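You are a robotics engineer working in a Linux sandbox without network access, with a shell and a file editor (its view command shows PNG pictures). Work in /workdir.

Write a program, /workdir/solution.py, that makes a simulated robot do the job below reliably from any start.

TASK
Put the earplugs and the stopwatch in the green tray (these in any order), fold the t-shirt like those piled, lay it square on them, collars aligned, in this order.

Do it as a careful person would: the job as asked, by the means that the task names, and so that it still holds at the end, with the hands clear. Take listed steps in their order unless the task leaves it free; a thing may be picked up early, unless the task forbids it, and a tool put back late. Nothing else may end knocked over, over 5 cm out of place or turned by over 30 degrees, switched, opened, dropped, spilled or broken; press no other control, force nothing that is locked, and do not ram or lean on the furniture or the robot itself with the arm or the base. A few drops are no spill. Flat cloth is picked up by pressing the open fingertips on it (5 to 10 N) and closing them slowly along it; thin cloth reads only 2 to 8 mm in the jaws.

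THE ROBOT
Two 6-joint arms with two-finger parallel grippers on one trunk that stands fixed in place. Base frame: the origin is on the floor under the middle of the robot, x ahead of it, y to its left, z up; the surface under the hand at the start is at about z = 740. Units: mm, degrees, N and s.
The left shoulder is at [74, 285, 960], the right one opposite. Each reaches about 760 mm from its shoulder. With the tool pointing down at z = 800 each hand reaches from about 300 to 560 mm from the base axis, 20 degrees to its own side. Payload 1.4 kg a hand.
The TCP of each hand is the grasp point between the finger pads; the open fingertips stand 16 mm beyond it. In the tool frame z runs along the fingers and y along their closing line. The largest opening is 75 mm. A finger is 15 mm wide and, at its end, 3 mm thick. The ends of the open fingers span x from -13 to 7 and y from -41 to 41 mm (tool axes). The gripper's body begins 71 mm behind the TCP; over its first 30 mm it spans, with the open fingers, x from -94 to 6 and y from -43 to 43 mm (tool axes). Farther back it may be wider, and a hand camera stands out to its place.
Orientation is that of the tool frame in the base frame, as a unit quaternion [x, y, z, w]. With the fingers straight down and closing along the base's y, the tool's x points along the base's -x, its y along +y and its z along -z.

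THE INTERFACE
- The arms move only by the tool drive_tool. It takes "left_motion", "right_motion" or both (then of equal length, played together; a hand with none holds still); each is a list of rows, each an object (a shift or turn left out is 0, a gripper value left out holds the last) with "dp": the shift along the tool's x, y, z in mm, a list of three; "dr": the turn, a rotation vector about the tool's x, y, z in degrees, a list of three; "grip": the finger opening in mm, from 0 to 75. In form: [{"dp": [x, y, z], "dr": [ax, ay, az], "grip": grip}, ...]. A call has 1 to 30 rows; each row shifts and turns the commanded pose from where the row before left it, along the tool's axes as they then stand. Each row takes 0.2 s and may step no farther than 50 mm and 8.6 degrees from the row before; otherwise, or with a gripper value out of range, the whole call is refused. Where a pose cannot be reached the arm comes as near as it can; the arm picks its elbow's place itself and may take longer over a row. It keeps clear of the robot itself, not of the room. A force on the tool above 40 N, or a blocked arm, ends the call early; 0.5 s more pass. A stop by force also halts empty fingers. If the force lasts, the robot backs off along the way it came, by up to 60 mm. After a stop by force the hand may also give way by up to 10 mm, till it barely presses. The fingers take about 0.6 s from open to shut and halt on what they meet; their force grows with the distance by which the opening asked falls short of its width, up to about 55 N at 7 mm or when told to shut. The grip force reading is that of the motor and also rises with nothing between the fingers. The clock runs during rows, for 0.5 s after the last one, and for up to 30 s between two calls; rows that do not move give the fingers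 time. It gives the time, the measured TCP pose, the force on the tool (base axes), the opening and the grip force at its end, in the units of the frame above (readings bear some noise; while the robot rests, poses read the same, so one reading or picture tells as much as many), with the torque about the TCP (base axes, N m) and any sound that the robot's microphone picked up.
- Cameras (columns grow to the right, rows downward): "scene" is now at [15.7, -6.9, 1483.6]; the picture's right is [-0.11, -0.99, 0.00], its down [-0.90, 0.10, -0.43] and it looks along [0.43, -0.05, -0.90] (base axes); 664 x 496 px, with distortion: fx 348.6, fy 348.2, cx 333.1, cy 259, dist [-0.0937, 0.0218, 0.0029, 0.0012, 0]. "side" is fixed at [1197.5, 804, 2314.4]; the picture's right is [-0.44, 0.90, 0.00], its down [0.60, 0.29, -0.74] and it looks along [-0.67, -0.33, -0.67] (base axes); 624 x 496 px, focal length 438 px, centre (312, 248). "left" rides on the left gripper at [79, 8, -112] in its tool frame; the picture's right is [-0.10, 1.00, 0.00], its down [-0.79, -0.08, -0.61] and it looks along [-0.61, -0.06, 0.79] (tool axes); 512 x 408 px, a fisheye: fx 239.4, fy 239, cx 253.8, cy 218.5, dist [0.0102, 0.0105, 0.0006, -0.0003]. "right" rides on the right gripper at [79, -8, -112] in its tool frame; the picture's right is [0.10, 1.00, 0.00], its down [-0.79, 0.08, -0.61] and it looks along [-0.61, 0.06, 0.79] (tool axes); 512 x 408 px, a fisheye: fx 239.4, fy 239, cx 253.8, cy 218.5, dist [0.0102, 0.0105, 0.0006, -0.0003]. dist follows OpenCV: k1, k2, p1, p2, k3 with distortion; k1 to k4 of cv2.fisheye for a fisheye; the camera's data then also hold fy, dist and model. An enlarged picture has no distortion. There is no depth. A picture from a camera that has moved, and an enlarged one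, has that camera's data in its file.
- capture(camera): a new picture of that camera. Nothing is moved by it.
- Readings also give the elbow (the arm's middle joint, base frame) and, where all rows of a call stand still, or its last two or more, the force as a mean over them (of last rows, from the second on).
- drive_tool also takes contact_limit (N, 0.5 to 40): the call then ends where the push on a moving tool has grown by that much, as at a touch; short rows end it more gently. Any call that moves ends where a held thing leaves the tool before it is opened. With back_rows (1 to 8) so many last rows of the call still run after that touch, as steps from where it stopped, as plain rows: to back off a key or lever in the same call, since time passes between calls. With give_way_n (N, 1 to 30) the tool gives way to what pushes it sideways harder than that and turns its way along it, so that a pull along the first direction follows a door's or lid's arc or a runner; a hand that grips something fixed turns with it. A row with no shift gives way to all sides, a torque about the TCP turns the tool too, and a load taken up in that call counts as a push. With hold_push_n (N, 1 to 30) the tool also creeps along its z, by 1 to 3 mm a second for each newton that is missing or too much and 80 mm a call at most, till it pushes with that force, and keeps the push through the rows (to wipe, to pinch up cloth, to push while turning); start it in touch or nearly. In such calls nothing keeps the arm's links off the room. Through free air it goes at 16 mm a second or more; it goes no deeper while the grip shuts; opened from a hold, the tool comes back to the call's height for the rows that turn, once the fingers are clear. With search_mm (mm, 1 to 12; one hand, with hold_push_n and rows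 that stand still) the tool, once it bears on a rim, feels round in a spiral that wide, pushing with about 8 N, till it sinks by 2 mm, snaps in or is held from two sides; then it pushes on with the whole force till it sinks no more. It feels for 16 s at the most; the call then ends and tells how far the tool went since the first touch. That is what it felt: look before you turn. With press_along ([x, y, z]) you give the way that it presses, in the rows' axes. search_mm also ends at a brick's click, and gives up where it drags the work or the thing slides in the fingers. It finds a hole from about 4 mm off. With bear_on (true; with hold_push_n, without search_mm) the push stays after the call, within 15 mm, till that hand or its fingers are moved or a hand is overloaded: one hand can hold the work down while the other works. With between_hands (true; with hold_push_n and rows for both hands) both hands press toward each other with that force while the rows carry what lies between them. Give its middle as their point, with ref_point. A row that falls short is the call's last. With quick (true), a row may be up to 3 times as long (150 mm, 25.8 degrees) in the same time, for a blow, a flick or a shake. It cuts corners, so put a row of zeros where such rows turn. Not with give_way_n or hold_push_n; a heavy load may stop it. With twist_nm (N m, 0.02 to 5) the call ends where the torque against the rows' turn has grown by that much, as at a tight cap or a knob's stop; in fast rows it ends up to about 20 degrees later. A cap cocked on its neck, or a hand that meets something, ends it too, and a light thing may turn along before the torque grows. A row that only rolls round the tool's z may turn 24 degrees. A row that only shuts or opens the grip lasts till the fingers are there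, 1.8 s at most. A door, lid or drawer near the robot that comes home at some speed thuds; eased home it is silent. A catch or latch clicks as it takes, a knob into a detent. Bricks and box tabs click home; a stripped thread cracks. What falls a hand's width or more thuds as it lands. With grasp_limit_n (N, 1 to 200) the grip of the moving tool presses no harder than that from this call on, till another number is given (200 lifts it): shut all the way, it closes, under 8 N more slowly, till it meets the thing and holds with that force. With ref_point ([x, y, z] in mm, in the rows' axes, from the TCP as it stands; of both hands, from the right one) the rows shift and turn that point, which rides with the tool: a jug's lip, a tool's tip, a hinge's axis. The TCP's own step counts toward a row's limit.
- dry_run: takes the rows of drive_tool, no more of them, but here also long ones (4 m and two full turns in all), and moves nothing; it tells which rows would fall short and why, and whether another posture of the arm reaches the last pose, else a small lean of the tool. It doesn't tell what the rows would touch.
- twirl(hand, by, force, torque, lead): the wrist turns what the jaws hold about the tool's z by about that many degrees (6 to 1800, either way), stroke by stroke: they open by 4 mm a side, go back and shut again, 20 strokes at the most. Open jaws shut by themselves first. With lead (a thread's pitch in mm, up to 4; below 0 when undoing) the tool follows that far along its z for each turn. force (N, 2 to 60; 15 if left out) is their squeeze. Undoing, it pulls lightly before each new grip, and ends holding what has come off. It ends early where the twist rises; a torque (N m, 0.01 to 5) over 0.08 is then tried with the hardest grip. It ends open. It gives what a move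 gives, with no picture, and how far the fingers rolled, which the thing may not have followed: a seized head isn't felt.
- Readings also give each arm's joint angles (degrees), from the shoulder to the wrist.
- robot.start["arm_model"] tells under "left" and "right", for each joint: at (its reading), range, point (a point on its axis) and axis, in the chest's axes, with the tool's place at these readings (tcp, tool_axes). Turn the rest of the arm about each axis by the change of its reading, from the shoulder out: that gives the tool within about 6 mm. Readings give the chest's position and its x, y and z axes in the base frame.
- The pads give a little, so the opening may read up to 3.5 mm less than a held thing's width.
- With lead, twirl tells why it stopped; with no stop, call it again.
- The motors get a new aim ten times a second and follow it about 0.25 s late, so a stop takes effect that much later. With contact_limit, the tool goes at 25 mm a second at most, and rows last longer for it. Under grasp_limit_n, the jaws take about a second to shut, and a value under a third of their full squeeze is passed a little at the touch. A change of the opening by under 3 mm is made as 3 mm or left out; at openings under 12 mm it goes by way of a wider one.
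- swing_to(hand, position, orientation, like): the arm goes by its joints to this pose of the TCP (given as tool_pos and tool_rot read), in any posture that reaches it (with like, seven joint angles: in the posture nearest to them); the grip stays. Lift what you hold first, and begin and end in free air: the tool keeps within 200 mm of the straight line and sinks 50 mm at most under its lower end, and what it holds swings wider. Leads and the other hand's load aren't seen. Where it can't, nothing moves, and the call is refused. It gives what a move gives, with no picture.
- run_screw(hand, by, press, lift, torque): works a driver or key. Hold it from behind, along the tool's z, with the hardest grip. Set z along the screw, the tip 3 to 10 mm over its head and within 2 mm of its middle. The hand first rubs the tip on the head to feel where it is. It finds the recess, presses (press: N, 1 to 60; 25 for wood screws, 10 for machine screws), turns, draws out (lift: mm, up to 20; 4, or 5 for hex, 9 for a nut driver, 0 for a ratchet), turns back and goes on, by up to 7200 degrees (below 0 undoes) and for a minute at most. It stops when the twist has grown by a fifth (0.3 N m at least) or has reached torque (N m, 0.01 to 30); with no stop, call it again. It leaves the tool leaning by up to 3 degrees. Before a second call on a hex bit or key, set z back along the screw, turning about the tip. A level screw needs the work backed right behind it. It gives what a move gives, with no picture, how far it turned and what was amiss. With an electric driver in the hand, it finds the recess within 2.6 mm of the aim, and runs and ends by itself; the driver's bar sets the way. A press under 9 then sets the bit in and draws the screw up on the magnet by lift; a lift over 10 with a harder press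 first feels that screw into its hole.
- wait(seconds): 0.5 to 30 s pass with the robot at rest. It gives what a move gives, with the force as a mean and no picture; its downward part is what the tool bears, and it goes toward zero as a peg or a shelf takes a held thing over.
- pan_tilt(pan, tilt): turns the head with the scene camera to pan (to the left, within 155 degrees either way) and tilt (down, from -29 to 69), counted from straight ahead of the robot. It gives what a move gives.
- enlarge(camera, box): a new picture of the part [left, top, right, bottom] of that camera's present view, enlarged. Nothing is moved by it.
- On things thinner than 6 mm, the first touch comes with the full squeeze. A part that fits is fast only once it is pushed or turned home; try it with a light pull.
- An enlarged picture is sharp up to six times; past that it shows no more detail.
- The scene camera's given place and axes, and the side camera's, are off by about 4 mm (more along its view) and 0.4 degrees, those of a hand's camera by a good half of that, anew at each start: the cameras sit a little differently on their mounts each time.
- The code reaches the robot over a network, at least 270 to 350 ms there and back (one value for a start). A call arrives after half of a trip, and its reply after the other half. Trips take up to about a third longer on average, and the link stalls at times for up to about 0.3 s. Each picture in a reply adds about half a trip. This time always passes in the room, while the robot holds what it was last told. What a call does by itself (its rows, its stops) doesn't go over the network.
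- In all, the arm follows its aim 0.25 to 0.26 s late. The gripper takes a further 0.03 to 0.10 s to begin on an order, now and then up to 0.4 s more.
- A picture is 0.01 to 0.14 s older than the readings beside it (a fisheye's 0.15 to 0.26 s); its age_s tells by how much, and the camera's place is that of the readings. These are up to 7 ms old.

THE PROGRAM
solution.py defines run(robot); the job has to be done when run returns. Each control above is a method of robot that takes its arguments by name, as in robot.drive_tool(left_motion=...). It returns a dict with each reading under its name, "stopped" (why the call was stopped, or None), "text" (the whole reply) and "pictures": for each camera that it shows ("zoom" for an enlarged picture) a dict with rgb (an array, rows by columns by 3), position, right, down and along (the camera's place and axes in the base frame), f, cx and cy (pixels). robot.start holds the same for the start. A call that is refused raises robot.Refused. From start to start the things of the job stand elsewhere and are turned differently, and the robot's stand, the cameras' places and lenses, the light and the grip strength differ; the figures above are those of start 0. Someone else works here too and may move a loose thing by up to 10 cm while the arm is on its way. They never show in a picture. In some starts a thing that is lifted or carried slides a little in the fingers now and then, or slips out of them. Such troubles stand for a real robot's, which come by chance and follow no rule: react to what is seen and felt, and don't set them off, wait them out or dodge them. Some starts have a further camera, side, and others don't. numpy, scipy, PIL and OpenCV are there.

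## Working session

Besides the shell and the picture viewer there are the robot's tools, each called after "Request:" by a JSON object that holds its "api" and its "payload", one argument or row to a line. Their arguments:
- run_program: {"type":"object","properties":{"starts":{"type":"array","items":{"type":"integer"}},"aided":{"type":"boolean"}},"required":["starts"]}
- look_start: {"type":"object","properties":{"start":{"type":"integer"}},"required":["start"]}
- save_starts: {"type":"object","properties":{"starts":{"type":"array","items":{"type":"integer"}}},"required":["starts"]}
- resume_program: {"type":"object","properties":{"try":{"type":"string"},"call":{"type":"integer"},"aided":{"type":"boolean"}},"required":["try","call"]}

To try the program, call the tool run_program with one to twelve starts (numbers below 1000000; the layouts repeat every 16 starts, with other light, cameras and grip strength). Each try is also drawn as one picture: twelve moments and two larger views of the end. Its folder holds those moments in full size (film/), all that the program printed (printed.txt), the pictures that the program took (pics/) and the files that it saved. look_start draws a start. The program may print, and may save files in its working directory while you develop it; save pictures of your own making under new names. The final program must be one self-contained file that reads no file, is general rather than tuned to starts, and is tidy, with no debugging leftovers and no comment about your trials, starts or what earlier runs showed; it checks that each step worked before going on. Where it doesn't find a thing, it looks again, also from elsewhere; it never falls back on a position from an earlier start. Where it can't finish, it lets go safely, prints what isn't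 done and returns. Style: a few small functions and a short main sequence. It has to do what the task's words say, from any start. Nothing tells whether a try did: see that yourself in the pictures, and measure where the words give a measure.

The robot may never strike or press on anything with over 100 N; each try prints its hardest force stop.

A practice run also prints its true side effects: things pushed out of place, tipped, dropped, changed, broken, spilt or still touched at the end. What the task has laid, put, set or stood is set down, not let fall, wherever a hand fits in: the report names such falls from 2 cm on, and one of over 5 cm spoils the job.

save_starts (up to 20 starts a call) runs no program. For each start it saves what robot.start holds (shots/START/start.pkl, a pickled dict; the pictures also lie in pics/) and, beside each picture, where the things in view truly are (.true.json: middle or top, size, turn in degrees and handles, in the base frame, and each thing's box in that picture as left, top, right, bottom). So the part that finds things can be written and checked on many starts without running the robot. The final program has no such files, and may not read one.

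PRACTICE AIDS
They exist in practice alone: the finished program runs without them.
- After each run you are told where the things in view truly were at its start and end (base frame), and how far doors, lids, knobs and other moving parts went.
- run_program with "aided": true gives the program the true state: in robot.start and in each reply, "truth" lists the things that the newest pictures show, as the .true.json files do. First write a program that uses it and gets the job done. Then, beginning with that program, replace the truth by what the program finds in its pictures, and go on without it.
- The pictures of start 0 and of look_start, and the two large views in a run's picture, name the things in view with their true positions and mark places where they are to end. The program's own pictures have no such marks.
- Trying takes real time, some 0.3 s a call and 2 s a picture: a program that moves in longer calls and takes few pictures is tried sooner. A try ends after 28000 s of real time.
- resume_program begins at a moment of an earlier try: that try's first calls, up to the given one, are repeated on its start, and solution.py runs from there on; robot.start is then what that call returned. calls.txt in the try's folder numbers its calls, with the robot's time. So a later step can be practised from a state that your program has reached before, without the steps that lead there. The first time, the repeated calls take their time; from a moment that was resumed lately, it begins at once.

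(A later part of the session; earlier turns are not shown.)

```bash
cd /workdir; wc -l solution.py dev/*.py; cat dev/e12.py
```

```text
   775 solution.py
   634 dev/_last.py
     9 dev/_t.py
    13 dev/an1.py
    23 dev/an2.py
    18 dev/an3.py
    45 dev/calib.py
    20 dev/calib2.py
    29 dev/calib3.py
    32 dev/calib4.py
    28 dev/calib5.py
    30 dev/calib6.py
    16 dev/calib7.py
    18 dev/calib8.py
    32 dev/cam.py
    18 dev/comp.py
   310 dev/core.py
    85 dev/core0.py
   187 dev/core1.py
   275 dev/core2.py
   296 dev/core3.py
   301 dev/core4.py
    48 dev/e1.py
   287 dev/e10.py
   373 dev/e11.py
   383 dev/e12.py
    73 dev/e2.py
    70 dev/e3.py
    69 dev/e4.py
   199 dev/e5.py
   207 dev/e7.py
   262 dev/e8.py
   294 dev/e9.py
    35 dev/fake.py
    22 dev/fake2.py
    27 dev/fake3.py
    25 dev/fake4.py
    32 dev/fake5.py
    33 dev/fake6.py
    12 dev/hands.py
    46 dev/kin.py
    14 dev/lg.py
   185 dev/lib.py
    14 dev/mont.py
    46 dev/p1.py
     8 dev/peeks.py
    16 dev/piles.py
    82 dev/see.py
    64 dev/see1.py
    16 dev/seq.py
    10 dev/seq2.py
    22 dev/t1.py
    19 dev/table.py
    28 dev/tops.py
  6215 total


SIDES = {'left': 1, 'right': -1}


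def at_z(p, z=CLOTH):
    return np.array([p[0], p[1], z])


def look(robot, pic, z=744):
    blues = patches(blue(plan(zoom(robot, pic, 'scene', (170, -400, 740), (790, 420, 740)), z)) & ~PILE[0])
    return filled(cv2.morphologyEx(blues[0].astype(np.uint8), cv2.MORPH_CLOSE, disc(4)))


PILE = [None]


def flat_frame(mask):
    pts = GRID[mask]
    v = Y
    for _ in range(3):
        u = np.cross(v, UP)
        left, right = (extreme(pts, .26 * u + s * v) for s in (1, -1))
        v = unit(heading(left - right))
    u = np.cross(v, UP)
    return at_z((left + right) / 2) - 386 * u, u, v, np.linalg.norm(left - right) / 2


def edge(mask, u, v, lo=.06, hi=.88):
    """Line fitted to the outline on the side v: a point, its direction and the worst stray."""
    pts = GRID[mask]
    a, b = pts @ u[:2], pts @ v[:2]
    cuts = a.min() + np.linspace(lo, hi, 30) * np.ptp(a)
    side = np.array([b[np.abs(a - c) < 2].max() for c in cuts])
    k = np.polyfit(cuts, side, 1)
    d = u + k[0] * v
    return at_z(u * cuts.mean() + v * side.mean()), d / np.linalg.norm(d), np.abs(side - np.polyval(k, cuts)).max()


def rim(mask, u, v, along):
    """The outline's point on the side v, that far along u."""
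    pts = GRID[mask]
    off = np.abs(pts @ u[:2] - along)
    return at_z(u * along + v * (pts[off < off.min() + 6] @ v[:2]).max())


def with_hem(mask, o, u):
    """The outline carried on behind the robot's plate, down to the hem."""
    v = np.cross(UP, u)
    a, b = (GRID - o[:2]) @ u[:2], GRID @ v[:2]
    band = mask & (a > 30) & (a < max(40, a[mask].min() + 10))
    return mask & (a > 30) | (a > 0) & (a <= 30) & (b > b[band].min()) & (b < b[band].max())


def box(mask, u):
    """Middle, direction, length and width of a folded shape that lies roughly along u."""
    for _ in range(2):
        v = np.cross(UP, u)
        (pl, ul, sl), (pr, ur, sr) = edge(mask, u, v, .1, .85), edge(mask, u, -v, .1, .85)
        u = unit(heading(ul + ur))
    v = np.cross(UP, u)
    along = GRID[mask] @ u[:2]
    print('box', round(heading(u)), 'w', round((pl - pr) @ v), 'l', round(np.ptp(along)), 'taper', round(heading(ul) - heading(ur), 1), 'stray', round(sl), round(sr))
    return at_z(u * (along.max() + along.min()) / 2 + v * ((pl + pr) @ v) / 2), u, np.ptp(along), (pl - pr) @ v


def postures(tips, likes, **kw):
    """Joint angles for each hand's tip, turned as little as can be from its liked posture."""
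    q = {}
    for h in 2 * sorted(tips, reverse=True):
        if h not in q or len(q) == 2 and apart(**q)[0] < 44:
            q[h] = solve(h, tips[h], near(h, tips[h], likes[h], other=q.get(HANDS[h == 'left']), **kw))
    return q


def path(a, tips, ends=None, step=35, opening=10, likes=None):
    """Stations that lead each hand's fingertips along its points, turning evenly to the end posture."""
    rot = lambda h, q: forward(h, q)[1][0]
    q, lead, stations = {h: a.joints(h) for h in tips}, dict.fromkeys(tips, 0), []
    n = len(next(iter(tips.values())))
    end = likes or postures({h: p[-1] for h, p in tips.items()}, {h: (ends or {}).get(h, rot(h, q[h])) for h in tips}, opening=opening)
    for i in range(n):
        was, q = q, postures({h: tips[h][i] for h in tips}, {h: likes[h][i] if likes else between(rot(h, q[h]), rot(h, end[h]), 1 / (n - i)) for h in tips}, opening=opening)
        lead = {h: np.clip(lead[h] + 2 * (q[h] - was[h]), -PLAY, PLAY) for h in tips}
        stations.append({'step': step, **{h: q[h] + lead[h] for h in tips}})
        if len(tips) == 2 and apart(**q)[0] < 36: print('apart', i, round(apart(**q)[0]), end=' ')
        for h in tips:
            if angle(rot(h, was[h]), rot(h, q[h])) > 45: print('JUMP', h, i, round(angle(rot(h, was[h]), rot(h, q[h]))), end=' ')
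    return stations


def register(robot, a, h, mask, z):
    r = hand_error(robot.capture(camera=h)['pictures'][h], a.pose(h)[0], mask, z)
    if r is None or r[2] < .6:
        print('REG', r and round(r[2], 2), end=' ')
    return r[0] if r and r[2] > .4 else np.zeros(6)


def leaning(yaw, lean, toward):
    return turn(np.cross(unit(toward), UP), lean) @ tool(yaw)


def stances(spots, yaws, leans={}, **kw):
    rots, other = {}, None
    for h in [*spots, *spots]:
        rots[h] = level(h, spots[h], yaws[h], leans.get(h, 0), other=other, twist=3, **kw)
        other = solve(h, spots[h], rots[h])
    return rots



def pinch(robot, a, mask, held, outs, rots, opening, sweep=0, force=7, bite=None):
    hands = list(held)
    spots = {h: held[h] + outs[h] * opening / 2 for h in hands}
    high = postures({h: spots[h] + UP * 90 for h in hands}, rots)
    a.travel(high, grip=opening)
    err = {h: register(robot, a, h, mask, 753 if bite else 744) for h in hands}
    touch = {h: spots[h] - err[h][:3] + UP * (1 + 9 * abs(rots[h][2, 0]) + 3 * bool(bite)) for h in hands}
    for h in hands:
        fixed = turn(-.7 * err[h][3:]) @ rots[h]
        other = [solve(o, touch[o], rots[o]) for o in hands if o != h]
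        rots[h] = near(h, touch[h], fixed, opening=opening, deep=28, margin=3, other=other[0] if other else None)
    above = lambda h, z: solve(h, touch[h] + UP * z, rots[h])
    a.go({**{h: above(h, 36 if bite else 26) for h in hands}, 'step': 30}, tag='hover')
    if bite:
        for h in hands:
            mark = touch[h] + outs[h] * (bite - opening / 2)
            off = edge_ahead(robot.capture(camera=h)['pictures'][h], mark, outs[h], touch[h][2] + 8)
            print('s%+.0f' % off, end=' ')
            touch[h] = touch[h] + outs[h] * np.clip(off, -15, 15)
    a.go({**{h: a.steered(h, above(h, 24 if bite else 16)) for h in hands}, 'rows': 2}, tag='low')
    low = {h: (a.pose(h)[0] - touch[h]).round() for h in hands}
    land = {h: a.steered(h, above(h, -3)) for h in hands}
    a.go({**land, 'rows': 2}, {**{h: land[h] + pressing(h, above(h, 0), force) - above(h, 0) for h in hands}, 'rows': 2}, tag='press')
    for h in hands:
        if max(abs(err[h][:3]).max(), abs(a.pose(h)[0] - touch[h]).max()) > 12:
            print(h[0], 'e', *err[h][:3].round().astype(int), 'at', *(a.pose(h)[0] - touch[h]).round().astype(int), end=' | ')
        if bite: robot.capture(camera=h)
    inward = {h: solve(h, touch[h] - outs[h] * sweep * opening / 2, rots[h]) - above(h, 0) for h in hands}
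    a.go(*[{**{h: a.aim[h] + inward[h] * min(1, 1.1 * (1 - g / opening)) + [0, 0, 0, 0, 0, .3 * (-1) ** i] for h in hands}, 'grip': g} for i, g in enumerate([*np.linspace(opening, 13, 6)[1:], 0, 0, 0])], tag='close')
    print('gap', *[a.gap(h) for h in hands], end=' ')
    return {h: spots[h] - touch[h] + UP * (touch[h] - spots[h] + err[h][:3])[2] for h in hands}


def straddle(held, outs, opening, leans={}, yaws=None):
    spots = {h: held[h] + outs[h] * opening / 2 for h in held}
    return stances(spots, yaws or {h: heading(outs[h]) - 90 for h in held}, leans, either=not yaws)


def release(robot, a, tips, opening=35, away={}, rise=10):
    hands = list(tips)
    for h in hands:
        if abs(a.pose(h)[0] - tips[h][-1]).max() > 9 or a.gap(h) < 2:
            print('end', h[0], tell(a.pose(h)[1]), *(a.pose(h)[0] - tips[h][-1]).round().astype(int), a.gap(h), end=' | ')
    print()
    poses = {h: a.pose(h) for h in hands}
    a.go({**{h: a.aim[h] + [0, 0, 0, 0, 0, .5] for h in hands}, 'grip': opening, 'rows': 3},
         *path(a, {h: [p + UP * rise + away.get(h, 0), p + away.get(h, 0) + UP * 90] for h, (p, r) in poses.items()}, opening=opening), tag='away')
    a.travel({h: solve(h, *PARK[h]) for h in hands})


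def arc(start, end, height, n=8):
    t = np.radians(np.linspace(0, 180, n + 1)[1:])[:, None]
    return start + (end - start) * (1 - np.cos(t)) / 2 + UP * height * np.sin(t)


def peek(robot, p, r=170):
    if 'side' in robot.start['pictures']:
        zoom(robot, robot.start['pictures']['side'], 'side', p - [r * .6, r * .6, r], p + [r * .6, r * .6, r])


def pair(way, across, err):
    return {h: np.array(way) + s * across - err[h] for h, s in SIDES.items()}


def draw_near(robot, a, mask, o, u):
    v, opening = np.cross(UP, u), 40
    outs = {h: s * v for h, s in SIDES.items()}
    held = {h: rim(mask, u, outs[h], o @ u + 52) - outs[h] * 22 for h in HANDS}
    err = pinch(robot, a, mask, held, outs, straddle(held, outs, opening, yaws=dict.fromkeys(HANDS, heading(u))), opening)
    mid, across = (held['left'] + held['right']) / 2, (held['left'] - held['right']) / 2 + 20 * v
    tips = pair([mid + UP * 12, mid + UP * 14 - u * (o[0] - 185)], across, err)
    a.go(*path(a, tips, None, 20), tag='near')
    release(robot, a, tips, 35, {h: outs[h] * 10 for h in HANDS})


def fold_sleeve(robot, a, mask, h, o, u, span, P):
    s, opening = SIDES[h], 40
    w = s * np.cross(UP, u)
    out = unit(heading(w) + 28 * s)
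    tip = at_z(extreme(GRID[mask], .26 * u + w))
    held = tip + s * np.cross(UP, out) * 24 - out * 24
    err = pinch(robot, a, with_hem(mask, o, u), {h: held}, {h: out}, straddle({h: held}, {h: out}, opening), opening)[h]
    d = (held - tip) @ w + span - P['fold']
    tips = {h: arc(held + out * opening / 2, held - w * (2 * d - 5) + u * P['du'] + UP * 18, P['high'] * d - 9) - err}
    a.go(*path(a, tips, {h: turn(UP, -45 * s) @ a.pose(h)[1]}), tag='flap')
    release(robot, a, tips, rise=25)


def fold_corner(robot, a, mask, h, o, u, P):
    s, opening = SIDES[h], 40
    w = s * np.cross(UP, u)
    pts = GRID[mask]
    line = np.median([rim(mask, u, w, o @ u + k) @ w for k in range(280, 460, 20)])
    tip = at_z(extreme(pts[pts @ u[:2] < o @ u + 170], w))
    print('line', round(line - o @ w), round(tip @ w - line), end=' ')
    if tip @ w - line < 22:
        return False
    held = rim(mask, u, w, max(tip @ u + 8, np.array([228, tip[1], 0]) @ u)) - w * 22
    err = pinch(robot, a, with_hem(mask, o, u), {h: held}, {h: w}, straddle({h: held}, {h: w}, opening), opening)[h]
    end = at_z(u * (np.array([226, o[1], 0]) @ u) + w * (line - P['flap'] + 22), CLOTH + 18)
    tips = {h: arc(held + w * opening / 2, end, 45, 6) - err}
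    a.go(*path(a, tips), tag='corner')
    release(robot, a, tips, rise=25)
    return True


def hem_line(mask, mid, u):
    seen = GRID[mask]
    return np.percentile(seen[np.abs((seen - mid[:2]) @ np.cross(UP, u)[:2]) < 60] @ u[:2], .3)


def fold_collar(robot, a, mask, pic, P):
    (pl, ul, sl), (pr, ur, sr) = edge(mask, X, Y, .1, .88), edge(mask, X, -Y, .1, .88)
    u = unit(heading(ul + ur))
    v, opening = np.cross(UP, u), 46
    pts = GRID[mask]
    top = (pts @ u[:2]).max()
    neck = [at_z(extreme(pts, u + .12 * s * v)) for s in (1, -1)]
    print('strip', round((pl - pr) @ v), round(heading(ul), 1), round(heading(ur), 1), 'top', round(top), 'off', round((neck[0] + neck[1] - pl - pr) @ v / 2), end=' ')
    outs = {h: unit(heading(u) + s * P['ang']) for h, s in SIDES.items()}
    held = {h: rim(mask, u, s * v, top - P['down']) - s * v * 26 for h, s in SIDES.items()}
    yaws = {h: heading(outs[h]) - 90 * s for h, s in SIDES.items()}
    err = pinch(robot, a, mask, held, outs, straddle(held, outs, opening, yaws=yaws), opening, .8)
    mid, across = (held['left'] + held['right']) / 2, v * ((held['left'] - held['right']) @ v / 2 + P['taut'])
    def likes(share, lean, toward):
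        return {h: leaning(yaws[h] - s * 2 * P['ang'] * P['yaw'] * share, lean, -s * toward) for h, s in SIDES.items()}
    a.go(*path(a, pair([mid + UP * z for z in (20, 75, 130, 185)], across, err), likes(.3, 45, 25), 30), tag='rise')
    hem = hem_line(look(robot, pic), mid, u)
    print('hem', round(hem), end=' ')
    reach = 487 / 2 - (P['down'] - 13) - 6
    def way(hem, angles):
        hinge = mid + u * (hem + P['down'] - 13 + reach - P['lap'] - mid @ u)
        return pair([hinge + u * reach * np.cos(t) + UP * max(22, reach * P['arch'] * np.sin(t)) for t in np.radians(angles)], across, err)
    a.go(*path(a, way(hem, [75, 90, 105, 120, 133]), likes(.8, 25, 80), 30), tag='over')
    hem = hem_line(look(robot, pic), mid, u)
    print(round(hem), end=' ')
    tips = way(hem, [145, 157, 168, 180])
    a.go(*path(a, tips, likes(1, 22, 110), 25), tag='collar')
    print(*[tell(a.pose(h)[1]) for h in HANDS], end=' ')
    peek(robot, tips['left'][-1] + u * 80 - across)
    release(robot, a, tips, 40, {h: s * v * 14 - u * 14 for h, s in SIDES.items()})


def packet(mask, like):
    """Middle, direction, length and width of the folded shirt, whose collar points roughly along like."""
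    pts = GRID[mask]
    u = min((unit(heading(like) + k) for k in range(-44, 45)), key=lambda u: np.prod(np.diff(np.percentile(pts @ np.array([u, np.cross(UP, u)])[:, :2].T, [1, 99], axis=0), axis=0)))
    axes = np.array([u, np.cross(UP, u)])
    lo, hi = np.percentile(pts @ axes[:, :2].T, [.2, 99.8], axis=0)
    print('packet', *((lo + hi) / 2 @ axes)[:2].round(), round(heading(u)), *(hi - lo).round(), round(len(pts) * 2.25 / np.prod(hi - lo), 2), end=' ')
    return at_z((lo + hi) / 2 @ axes), u, *(hi - lo)


def swing_round(robot, a, mask, P):
    c, u, length, width = packet(mask, X)
    v, opening, h = np.cross(UP, u), 50, 'left'
    held = rim(mask, v, u, c @ v + P['side']) - u * 36
    rot = straddle({h: held}, {h: u}, opening, yaws={h: heading(u) - 100})
    err = pinch(robot, a, mask, {h: held}, {h: u}, rot, opening, .5, 7, 36)[h]
    lead, axle, way, likes = P['lead'], None, [], []
    axle = held - u * lead
    ahead = 245 + lead + P['straight'] - axle[0]
    poses = [(axle + u * ahead * f, heading(u)) for f in (0, .5, 1)]
    centre = poses[-1][0] + v * P['radius']
    poses += [(centre + unit(t - 90) * P['radius'], t) for t in np.linspace(heading(u), P['total'], 10)[1:]]
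    poses += [(poses[-1][0] + unit(P['total']) * P['straight'], P['total'])]
    for p, t in poses:
        tip = p + unit(t) * lead + UP * P['drag'] - err
        way.append(tip)
        arm = heading(tip - BASE[h])
        likes.append(leaning(min(t - 95, arm + 106), np.clip((np.linalg.norm((tip - BASE[h])[:2]) - 420) / 5, 0, 35), arm))
    if a.gap(h) < 2.5: print('WEAK', end=' ')
    a.go(*path(a, {h: way}, step=25, likes={h: likes}), tag='round')
    release(robot, a, {h: way}, 40, {h: -X * 5}, 20)


def take_packet(robot, a, mask, P):
    c, u, length, width = packet(mask, unit(-5))
    v, opening = np.cross(UP, u), P['bite'] + 10
    outs = {h: s * v for h, s in SIDES.items()}
    held = {h: rim(mask, u, outs[h], c @ u + length / 2 - 55) - outs[h] * P['bite'] for h in HANDS}
    rots = straddle(held, outs, opening, yaws=dict.fromkeys(HANDS, heading(u)))
    rots = {h: turn(np.cross(UP, outs[h]), P['tilt']) @ rots[h] for h in HANDS}
    print('T%d B%d F%d' % (P['tilt'], P['bite'], P['force']), end=' ')
    err = pinch(robot, a, mask, held, outs, rots, opening, 1, P['force'], P['bite'])
    return c, u, v, length, (held['left'] + held['right']) / 2, (held['left'] - held['right']) @ v / 2 + 6, err


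def heights(robot):
    t = truth_of(robot.capture(camera='scene'), 'blue t-shirt')
    print('z', *[int(p[2] - 742) for p in t['own_corners'][:2] + [t['neck']]], end=' ')


def trial(robot, a, mask, P):
    c, u, v, length, mid, half, err = take_packet(robot, a, mask, P)
    a.go(*path(a, pair([mid + UP * 25, mid + UP * 90 - u * 20], v * half, err), None, 30), tag='try')
    heights(robot)
    tips = pair([mid + UP * 50 - u * 5, mid + UP * 18], v * half, err)
    a.go(*path(a, tips, None, 30), tag='back')
    release(robot, a, tips, 50, {h: s * v * P['iron'] for h, s in SIDES.items()}, 2)


def lay_on_pile(robot, a, mask, goal, to, P):
    c, u, v, length, mid, half, err = take_packet(robot, a, mask, P)
    hang = length - 55
    last = np.cross(UP, to)
    end = goal + to * (hang - length / 2) + last * ((mid - c) @ v)
    def tips(way):
        out = {h: np.array([p + s * w * half for p, w in way]) - err[h] for h, s in SIDES.items()}
        for i, p in enumerate(out['left']):
            back = np.array([-.3, .9, 0]) * max(0, np.linalg.norm(p - BASE['left']) - 776) / .9
            out['left'][i] += back; out['right'][i] += back
        return out
    def likes(pitch, left, right):
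        return {h: turn(UP, heading(to)) @ turn(X, roll) @ tool(0, pitch) for h, roll in (('left', -left), ('right', right))}
    up = [(mid - u * hang * x + UP * (hang * z + 20), v) for x, z in ((0, 0), (.12, .3), (.3, .58), (.5, .85), (.6, 1.2))]
    start = end - to * (hang - 5) + UP * (hang + 25)
    start += to * max(0, 192 + half * abs(last[0]) - start[0])
    over = [(up[-1][0] + (start - up[-1][0]) * [f ** 3, f, f] + UP * 30 * (f < 1), unit(heading(v) + (heading(last) - heading(v)) * min(1, 1.5 * f))) for f in (.2, .4, .6, .8, .97, 1)]
    down = [(end - to * hang * x + UP * (hang * z + 20), last) for x, z in ((.88, .88), (.74, .76), (.55, .6), (.36, .41), (.17, .2), (0, 0))]
    a.go(*path(a, tips(up), None, 40), tag='lift')
    heights(robot)
    a.go(*path(a, tips(over), likes(10, 35, 5), 35), {'rows': 2}, tag='carry')
    print('over', *[' '.join(map(str, (tell(a.pose(h)[1]), a.gap(h), '|'))) for h in HANDS], end=' ')
    peek(robot, start - UP * 120)
    a.go(*path(a, tips(down), likes(25, 45, 20), 30), tag='lay')
    release(robot, a, tips(down), 50, {h: s * last * P['iron'] * (.8, 1)[s < 0] for h, s in SIDES.items()}, 2)


def work(robot):
    a = Arms(robot)
    k = PANS.index(robot.start['head pan, tilt'][0])
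    pile = truth_of(robot.start, 'folded blue t-shirt')
    pu = unit(pile['yaw'] + 90)
    d = GRID - pile['centre'][:2]
    PILE[0] = (np.abs(d @ pu[:2]) < 150) & (d @ np.cross(UP, pu)[:2] < 112)
    OBSTACLES.append((np.array(pile['centre'][:2]), np.array([130, 120]), 785))
    i = [0, 4, 9, 2, 7, 3, 13, 12, 6, 5, 15, 11].index(k)
    P = {'fold': 111, 'du': (10, 14)[i // 6], 'high': .52, 'flap': 80, 'down': (38, 44)[i // 4 % 2], 'ang': (55, 70)[i % 2], 'yaw': (.65, .95)[i // 2 % 2], 'taut': 10, 'lap': 4, 'arch': (.95, .85)[i // 3 % 2],
         'side': 0, 'lead': 150, 'radius': 45, 'straight': 30, 'total': 200, 'drag': 12, 'iron': (45, 25)[(i + i // 2) % 2]}
    print(*[f'{k}={P[k]}' for k in ('du', 'down', 'ang', 'yaw', 'arch', 'iron')])
    for h in HANDS:
        a.swing(h, *PARK[h])
    robot.pan_tilt(pan=0, tilt=62)
    pic = robot.capture(camera='scene')['pictures']['scene']
    mask = look(robot, pic)
    o, u, v, span = flat_frame(mask)
    if o[0] > 205:
        draw_near(robot, a, mask, o, u)
        mask = look(robot, pic)
        o, u, v, span = flat_frame(mask)
    for h in HANDS:
        fold_sleeve(robot, a, mask, h, o, u, span, P)
        mask = look(robot, pic)
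        if fold_corner(robot, a, mask, h, o, u, P):
            mask = look(robot, pic)
    fold_collar(robot, a, mask, pic, P)
    swing_round(robot, a, look(robot, pic, 753), P)
    variant = lambda j: {**P, 'tilt': (0, 4, 8)[(i + j) % 3], 'bite': (38, 52)[(i // 3 + j) % 2], 'force': (5, 9)[(i // 6 + j // 2) % 2]}
    for j in range(2):
        trial(robot, a, look(robot, pic, 753), variant(j))
    lay_on_pile(robot, a, look(robot, pic, 753), at_z(pile['centre'], 783), pu, variant(2))
    c = np.array(pile['centre'])
    zoom(robot, pic, 'scene', c - [170, 170, 30], c + [170, 170, 30])


def run(robot):
    try:
        work(robot)
    except Exception:
        import traceback
        print('Error', traceback.format_exc()[-300:])
```

```bash
cd /workdir; cat dev/core.py dev/see.py
```

```text
import time, json, re
import numpy as np
import cv2
from scipy.spatial.transform import Rotation

HANDS = ('left', 'right')
BASE = {'left': np.array([60., 300., 960.]), 'right': np.array([60., -300., 960.])}
X, Y, UP = np.eye(3)
TIP = np.array([-3., 0., 16.])
WRIST = TIP + [44., 0., 166.3]
LOW = np.array([-88., -88., -90., -72., -86., -116.])
HIGH = np.array([88., 118., 159., 99.5, 86., 116.])
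TABLE = 740.
CLOTH = 742.
STIFF = np.array([80., 80., 80., 10., 10., 10.])
PLAY = np.array([.45, 1.2, .9, 1.1, .8, .8])
OBSTACLES = []


def unit(deg):
    a = np.radians(deg)
    return np.stack([np.cos(a), np.sin(a), 0 * a], -1)


def heading(d):
    return np.degrees(np.arctan2(d[..., 1], d[..., 0]))


def turn(axis, deg=1.):
    return Rotation.from_rotvec(axis * np.asarray(deg, float)[..., None], degrees=True).as_matrix()


def rotvec(m):
    return Rotation.from_matrix(m).as_rotvec(degrees=True)


def angle(a, b):
    return np.degrees(np.arccos(((a * b).sum((-2, -1)) / 2 - .5).clip(-1, 1)))


def between(a, b, share):
    return a @ turn(rotvec(a.T @ b), share)


def tool(yaw=0, lean=0):
    return turn(UP, yaw) @ turn(Y, 180 - lean)


def inverse(hand, tip, rot):
    m = rot.reshape(-1, 3, 3)
    w = tip - m @ WRIST - BASE[hand]
    out = unit(heading(w))
    x, z = m[:, :, 0], m[:, :, 2]
    pitch = np.arctan2(-z[:, 2], (z * out).sum(1))
    a, b = (w * out).sum(1) - 20 - 74 * np.cos(pitch), w[:, 2] + 74 * np.sin(pitch)
    span = np.hypot(a, b)
    bend = np.arccos(np.clip((span ** 2 - 264 ** 2 - 252.2 ** 2) / (2 * 264 * 252.2), -1, 1))
    shoulder = np.arctan2(a, b) - np.arctan2(252.2 * np.sin(bend), 264 + 252.2 * np.cos(bend))
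    x0 = -out * np.sin(pitch)[:, None] - UP * np.cos(pitch)[:, None]
    roll = np.arctan2((np.cross(z, x0) * x).sum(1), (x0 * x).sum(1))
    sway = np.arcsin((z * np.cross(UP, out)).sum(1).clip(-1, 1))
    q = np.c_[heading(w), np.degrees(np.c_[shoulder, bend, np.pi / 2 + pitch - shoulder - bend, sway, roll])]
    return q, np.minimum(np.minimum(q - LOW, HIGH - q).min(1), (516 - span) * .4)


def solve(hand, tip, rot):
    return inverse(hand, np.asarray(tip, float), rot)[0][0]


def forward(hand, q):
    q = np.atleast_2d(q)
    out = unit(q[:, 0])
    points = [BASE[hand] + 20 * out]
    for length, slope in zip((264, 252.2, 74), np.radians(np.cumsum(q[:, 1:4], 1)).T):
        points.append(points[-1] + length * (out * np.sin(slope)[:, None] + UP * np.cos(slope)[:, None]))
    rot = turn(UP, q[:, 0]) @ turn(Y, q[:, 1:4].sum(1)) @ turn(X, -q[:, 4]) @ turn(UP, q[:, 5])
    return points[-1] + rot @ WRIST, rot, np.stack(points, 1)


def hull(opening):
    g = opening / 2
    rings = [(16, -13, 7, g + 3.5), (-10, -34, 7, g + 8.5), (-37, -55, 7, g + 12.5), (-59, -94, 7, 62), (-85, -94, 7, 43), (-109, -90, 15, 32), (-174, -76, -12, 32)]
    body = [(x, y, z) for z, near, far, half in rings for x in (near, far) for y in (-half, half)]
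    camera = [(x, y, z) for x in (66, 98) for y in (-16, 16) for z in (-130, -98)]
    return np.array(body + camera + [(35, 0, -112)]) - TIP


def clearance(tip, rot, opening=45, deep=0):
    """Least distance (mm) of the hand from the robot's plate, the table and known things."""
    x, y, z = np.moveaxis(rot.reshape(-1, 3, 3) @ hull(opening).T + np.reshape(tip, (-1, 3, 1)), 1, 0)
    room = np.maximum(np.maximum(x - 164, np.abs(y) - 440), z - deep - 867).min(1)
    x, y, z = x[:, 8:], y[:, 8:], z[:, 8:]
    room = np.minimum(room, z.min(1) - TABLE - 8)
    for centre, half, top in OBSTACLES:
        room = np.minimum(room, np.maximum(np.maximum(np.abs(x - centre[0]) - half[0], np.abs(y - centre[1]) - half[1]), z - top).min(1))
    return room


def elbow_room(hand, q, tip, rots):
    """Distance (mm) by which the hand and its camera clear their own upper arm."""
    slope = np.radians(q[:, 1:2])
    arm = (unit(q[:, 0]) * np.sin(slope) + UP * np.cos(slope))[:, None]
    parts = tip + BALLS[2:11] @ rots.transpose(0, 2, 1) - (BASE[hand] + 20 * unit(q[:, 0]))[:, None]
    along = (parts * arm).sum(-1, keepdims=True).clip(0, 264)
    return (np.linalg.norm(parts - along * arm, axis=-1) - RADII[-10:-1] - ([60] * 8 + [40])).min(1)


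def pick(hand, tip, rots, cost, margin=6, quiet=False, other=None, opening=45, deep=0):
    q, room = inverse(hand, tip, rots)
    short = np.maximum(margin - room, 0) + np.maximum(6 - np.minimum(clearance(tip, rots, opening, deep), elbow_room(hand, q, tip, rots)), 0)
    if other is not None:
        cost = cost + 3 * np.maximum(46 - apart(**{hand: q, HANDS[hand == 'left']: other}), 0)
    i = int(np.argmin(20 * short + cost))
    if short[i] > 3 and not quiet:
        print('SHORT', hand, np.round(tip), round(short[i], 1))
    return rots[i]


def level(hand, tip, yaw, lean=0, twist=2., either=True, **kw):
    """Posture with both fingertips equally high and the elbow well bent, as near as can be to tool(yaw, lean)."""
    off, leans = (g.ravel() for g in np.meshgrid(np.arange(-180, 180, 4.), np.arange(-60, 61, 2.)))
    rots = tool(yaw + off, leans)
    q = inverse(hand, tip, rots)[0]
    off = np.abs((off + 90) % 180 - 90 if either else off)
    return pick(hand, tip, rots, np.hypot(twist * off, leans - lean) + .05 * np.abs(q[:, 5]) + 1.5 * np.maximum(55 - q[:, 2], 0), deep=28, **kw)


_g = np.random.default_rng(0).normal(size=(2500, 3))
_g *= (120 * np.linspace(0, 1, len(_g)) ** .7 / np.linalg.norm(_g, axis=1))[:, None]
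NEAR = [turn(_g), turn(_g[::5], .2), turn(_g[::5], .05)]


def near(hand, tip, like, **kw):
    """Posture that reaches tip and is least turned from like."""
    best = like
    for i, turns in enumerate(NEAR):
        rots = turns @ best
        best = pick(hand, tip, rots, angle(rots, like), quiet=i < 2, **kw)
    return best


def tell(m):
    z = m[:, 2]
    return 'y%.0f l%.0f t%.0f' % (np.degrees(np.arctan2(-m[0, 1], m[1, 1])), np.degrees(np.arccos(-z[2].clip(-1, 1))), heading(z))


def jacobian(hand, q):
    tips = forward(hand, q + np.r_[np.zeros((1, 6)), np.eye(6) * .01])[0]
    return (tips[1:] - tips[0]).T / np.radians(.01) / 1000


def pressing(hand, q, force):
    """Joint aim with which the soft arm presses down at q with this force."""
    return q + np.degrees(-force * jacobian(hand, q)[2] / STIFF)


PARK = {'left': (np.array([250., 550, 930]), tool(50)), 'right': (np.array([220., -620, 930]), tool(-60))}
LOG = []


class Arms:
    def __init__(self, robot):
        self.robot, self.last = robot, robot.start
        self.aim = {h: solve(h, *self.pose(h)) for h in HANDS}

    def pose(self, h):
        rot = Rotation.from_quat(self.last[h + '_tool_rot']).as_matrix()
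        return self.last[h + '_tool_pos'] + rot @ TIP, rot

    def goal(self, h):
        tip, rot, _ = forward(h, self.aim[h])
        return tip[0], rot[0]

    def joints(self, h):
        return solve(h, *self.pose(h))

    def steered(self, h, q):
        """Joint aim that brings the sticky joints from where they are to q."""
        now = self.joints(h)
        lag, way = self.aim[h] - now, np.sign(q - now)
        return np.where(np.abs(q - now) < .1, self.aim[h], q + np.where(way * lag > .5 * PLAY, lag, way * PLAY))

    def travel(self, goals, **more):
        """Moves the hands to their joint aims in the order that keeps the arms farthest apart."""
        def room(order):
            at, least = dict(self.aim), 55
            for step in order:
                least = min(least, apart(**{h: np.linspace(at[h], step.get(h, at[h]), 12) for h in HANDS}).min())
                at.update(step)
            return least
        singly = [{h: q} for h, q in goals.items()]
        order = max([goals], singly, singly[::-1], key=room)
        if room(order) < 36: print('travel', round(room(order)), end=' ')
        return self.go(*[{**step, **more} for step in order], {'rows': 1}, tag='travel')

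    def gap(self, h):
        return self.last[h + '_finger_gap']

    def swing(self, h, tip, rot):
        self.last = self.robot.swing_to(hand=h, position=(tip - rot @ TIP).tolist(), orientation=Rotation.from_matrix(rot).as_quat().tolist())
        self.aim[h] = solve(h, tip, rot)

    def rows(self, station, hands):
        """The rows that lead from the present aims to the station's, which become the aims."""
        n = station.get('rows', 1)
        for h in hands:
            tips, rots, _ = forward(h, np.linspace(self.aim[h], station.get(h, self.aim[h]), 9))
            shift = np.linalg.norm(np.diff(tips, axis=0), axis=1).max() / station.get('step', 44)
            n = max(n, int(np.ceil(8 * max(shift, angle(rots[:-1], rots[1:]).max() / 8.2))))
        rows = {}
        for h in hands:
            tips, rots, _ = forward(h, np.linspace(self.aim[h], station.get(h, self.aim[h]), n + 1))
            steps = zip(np.diff(tips - rots @ TIP, axis=0), rots, rots[1:])
            rows[h] = [{'dp': (a.T @ dp).tolist(), 'dr': rotvec(a.T @ b).tolist()} for dp, a, b in steps]
            if 'grip' in station and h in station:
                rows[h][0]['grip'] = float(station['grip'])
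            self.aim[h] = station.get(h, self.aim[h])
        return [{h: rows[h][i] for h in hands} for i in range(n)]

    def go(self, *stations, tag='', **options):
        """Each station maps hands to joint aims; it may also hold 'grip', 'step' (mm a row) and 'rows'."""
        hands = [h for h in HANDS if any(h in s for s in stations)]
        rows = [(i, row) for i, s in enumerate(stations) for row in self.rows(s, hands)]
        for k in range(0, len(rows), 30):
            part = rows[k:k + 30]
            self.last = self.robot.drive_tool(**{h + '_motion': [row[h] for _, row in part] for h in hands}, **options)
            short = re.search(r'out of reach.*?row (\d+)', self.last['text'])
            if self.last['stopped'] or short:
                print('STOP', tag, self.last['stopped'], [l[:5] + l[-110:] for l in self.last['text'].split('\n') if 'out of reach' in l])
                self.aim.update({h: self.joints(h) for h in hands})
                rest = stations[part[min(int(short[1]), len(part)) - 1][0] + 1:] if short else ()
                if any(h in s for s in rest for h in HANDS):
                    self.go(*rest, tag=tag, **options)
                return False
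        for h in hands:
            LOG.append(dict(tag=tag, h=h, t=self.last['time_s'], wall=time.time(), aim=self.aim[h].tolist(), q=self.joints(h).tolist(), F=self.last[h + '_force'], gap=self.gap(h)))
        json.dump(LOG, open('log.json', 'w'))
        return True


def project(pic, points):
    d = np.asarray(points, float) - pic['position']
    x, y, z = d @ pic['right'], d @ pic['down'], d @ pic['along']
    k = pic.get('dist')
    if pic.get('model') == 'fisheye':
        r = np.hypot(x, y) + 1e-9
        t = np.arctan2(r, z)
        s = t * (1 + k[0] * t ** 2 + k[1] * t ** 4 + k[2] * t ** 6 + k[3] * t ** 8) / r
        u, v = x * s, y * s
    else:
        u, v = x / z, y / z
        if k is not None:
            r2 = u * u + v * v
            s = 1 + k[0] * r2 + k[1] * r2 ** 2 + k[4] * r2 ** 3
            u, v = u * s + 2 * k[2] * u * v + k[3] * (r2 + 2 * u * u), v * s + k[2] * (r2 + 2 * v * v) + 2 * k[3] * u * v
    return np.stack([pic['f'] * u + pic['cx'], pic.get('fy', pic['f']) * v + pic['cy']], -1)


def zoom(robot, pic, name, lo, hi):
    pts = np.array([[x, y, z] for x in (lo[0], hi[0]) for y in (lo[1], hi[1]) for z in (lo[2], hi[2])])
    uv = project(pic, pts); h, w = pic['rgb'].shape[:2]
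    a = np.clip(uv.min(0), 0, [w, h]); b = np.clip(uv.max(0), 0, [w, h])
    return robot.enlarge(camera=name, box=[int(a[0]), int(a[1]), int(b[0]), int(b[1])])['pictures']['zoom']


def plan_view(pic, z, centre, half, res=1.):
    """The picture laid on the level z: colours and base-frame xy of a square grid."""
    g = np.arange(-half, half, res)
    xy = np.stack(np.meshgrid(centre[0] - g, centre[1] - g, indexing='ij'), -1)
    uv = project(pic, np.dstack([xy, np.full(xy.shape[:2], z)])).astype(np.float32)
    return cv2.remap(cv2.GaussianBlur(pic['rgb'], (0, 0), .7), uv[..., 0], uv[..., 1], cv2.INTER_LINEAR).astype(np.float32), xy


def blue(rgb):
    r, g, b = np.moveaxis(rgb, -1, 0)
    return cv2.morphologyEx((((b - r) / (b + r + 12) > .2) & (b > g)).astype(np.uint8), cv2.MORPH_OPEN, np.ones((3, 3))) > 0


def extreme(points, direction, depth=2.5):
    d = points @ direction[:2]
    return points[d > d.max() - depth].mean(0)


def truth_of(r, name):
    things = r['truth']['things'] if isinstance(r['truth'], dict) else r['truth']
    return sorted([t for t in things if t['name'] == name], key=lambda t: -t['centre'][2])[0]


def shirt_frame(r):
    c = np.array(truth_of(r, 'blue t-shirt')['own_corners'])
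    o = (c[0] + c[1]) / 2
    v = (c[1] - c[0]) * [1, 1, 0]; v /= np.linalg.norm(v)
    u = np.cross(v, UP)
    return lambda a, b, z=0: o + u * a + v * b + UP * z


PANS = [-6.4, 8.4, -4.6, 3.4, -3.8, -7.3, 1.7, 8.2, 16.3, 11.7, 4.4, 1.9, -2.1, -4.3, -9.1, -2.3]


BALLS = np.array([(-44, 0, -130), (-44, 0, -90), (-70, 25, -70), (-70, -25, -70), (-15, 25, -70), (-15, -25, -70), (-15, 20, -25), (-15, -20, -25), (-3, 20, 5), (-3, -20, 5), (82, 0, -115), (40, 0, -113)]) - TIP
RADII = np.array([50] * 5 + [58] + [50] * 4 + [52] * 2 + [40] * 2 + [28] * 4 + [22, 22, 12, 12, 24, 10])


def apart(left, right):
    def balls(h, q):
        t, r, p = forward(h, q); f = np.linspace(0, 1, 6)[:-1, None]
        return np.concatenate([p[:, :1] + (p[:, 1:2] - p[:, :1]) * f, p[:, 1:2] + (p[:, 2:3] - p[:, 1:2]) * f, p[:, 2:], t[:, None] + BALLS @ r.transpose(0, 2, 1)], 1).astype(np.float32)
    a, b = balls('left', left), balls('right', right)
    d2 = (a * a).sum(-1)[:, :, None] + (b * b).sum(-1)[:, None] - 2 * a @ b.transpose(0, 2, 1)
    return (np.sqrt(d2.clip(0)) - RADII[:, None] - RADII).min((1, 2))


from scipy.ndimage import map_coordinates
from scipy.optimize import least_squares

GRID = np.stack(np.meshgrid(np.arange(140., 860, 1.5), np.arange(-700., 700, 1.5), indexing='ij'), -1)


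def plan(pic, z):
    """The picture's colours at the places of GRID on the level z."""
    uv = project(pic, np.dstack([GRID, np.full(GRID.shape[:2], z)])).astype(np.float32)
    return cv2.remap(cv2.GaussianBlur(pic['rgb'], (0, 0), .6), uv[..., 0], uv[..., 1], cv2.INTER_LINEAR).astype(np.float32)


def patches(mask, least=0):
    n, label, stats, _ = cv2.connectedComponentsWithStats(mask.astype(np.uint8), connectivity=4)
    return [label == i for i in np.argsort(-stats[:, 4]) if i and stats[i, 4] * 2.25 >= least]


def filled(mask):
    from scipy.ndimage import binary_fill_holes
    return binary_fill_holes(mask)


def disc(radius):
    return cv2.getStructuringElement(cv2.MORPH_ELLIPSE, (2 * radius + 1,) * 2)


def shirt_mask(pic):
    return filled(cv2.morphologyEx(patches(blue(plan(pic, 744)))[0].astype(np.uint8), cv2.MORPH_CLOSE, disc(4)))


def rays(pic, uv):
    p = (uv - [pic['cx'], pic['cy']]) / [pic['f'], pic['fy']]
    seen = t = np.linalg.norm(p, axis=1) + 1e-9
    for _ in range(6):
        t = seen / np.polyval(np.r_[pic['dist'][::-1], 1], t * t)
    return np.c_[p * (np.sin(t) / seen)[:, None], np.cos(t)] @ np.array([pic['right'], pic['down'], pic['along']])


def hand_error(pic, tip, mask, z=744):
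    """Shift and turn of the true hand against its reading, from the shirt's outline in the hand's picture."""
    rgb = cv2.GaussianBlur(pic['rgb'], (0, 0), .8).astype(np.float32)
    cloth = cv2.morphologyEx(blue(rgb).astype(np.uint8), cv2.MORPH_CLOSE, disc(6))
    red = rgb[..., 0]
    bare = (cloth == 0) & (red > .5 * np.percentile(red[cloth == 0], 85))
    rim = (cloth > cv2.erode(cloth, disc(1))) & (cv2.dilate(bare.astype(np.uint8), disc(3)) > 0)
    d = rays(pic, np.argwhere(rim)[:, ::-1].astype(float))
    m = mask.astype(np.uint8)
    field = 1.5 * cv2.GaussianBlur(cv2.distanceTransform(1 - m, cv2.DIST_L2, 5) - cv2.distanceTransform(m, cv2.DIST_L2, 5), (0, 0), 1).astype(float)

    def landing(e):
        r = turn(e[3:])
        eye, ray = tip + e[:3] + r @ (pic['position'] - tip), d @ r.T
        far = (z - eye[2]) / np.minimum(ray[:, 2], -.05)
        p = eye[:2] + far[:, None] * ray[:, :2]
        return p, map_coordinates(field, ((p - GRID[0, 0]) / 1.5).T, order=1, mode='nearest'), far

    p, off, far = landing(np.zeros(6))
    keep = (far < 520) & (d[:, 2] < -.3) & (p[:, 0] > 150) & (np.abs(off) < 15 + .12 * far)
    d, weight = d[keep], 240 * np.sqrt(-d[keep, 2]) / far[keep]
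    if len(d) < 60:
        return None
    e, spread = np.zeros(6), np.array([7, 7, 6, 3, 3, 3])
    for scale in (12, 8, 5, 3, 2, 2, 1.5, 1.5, 1.5):
        miss = landing(e)[1] * weight
        slope = np.stack([landing(e + step)[1] * weight - miss for step in np.eye(6) * .2], 1) / .2
        trust = .1 / (scale ** 2 + miss ** 2) / (1 + (miss / scale / 3) ** 2)
        info = slope.T * trust @ slope + np.diag(1. / spread ** 2)
        e = e - np.linalg.solve(info, slope.T @ (trust * miss) + e / spread ** 2)
    return e, len(d), (np.abs(landing(e)[1] * weight) < 2).mean(), np.sqrt(np.diag(np.linalg.inv(info))), landing(e)[0]


def edge_ahead(pic, point, out, z):
    """How far along out from point the cloth's edge lies, as the hand's camera shows it."""
    steps, side = np.arange(-35., 40), np.cross(UP, out)
    side = side * np.sign((pic['position'] - point) @ side)
    places = [point[0], point[1], z] + steps[:, None] * out + np.arange(4, 25, 4)[:, None, None] * side
    uv = project(pic, places).astype(np.float32)
    r, g, b = np.moveaxis(cv2.remap(cv2.GaussianBlur(pic['rgb'], (0, 0), 1), uv[..., 0], uv[..., 1], cv2.INTER_LINEAR).astype(float), -1, 0)
    cloth = ((b - r) / (b + r + 12) > .2).mean(0) - .5
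    return steps[np.argmax(np.cumsum(cloth))] + .5
```

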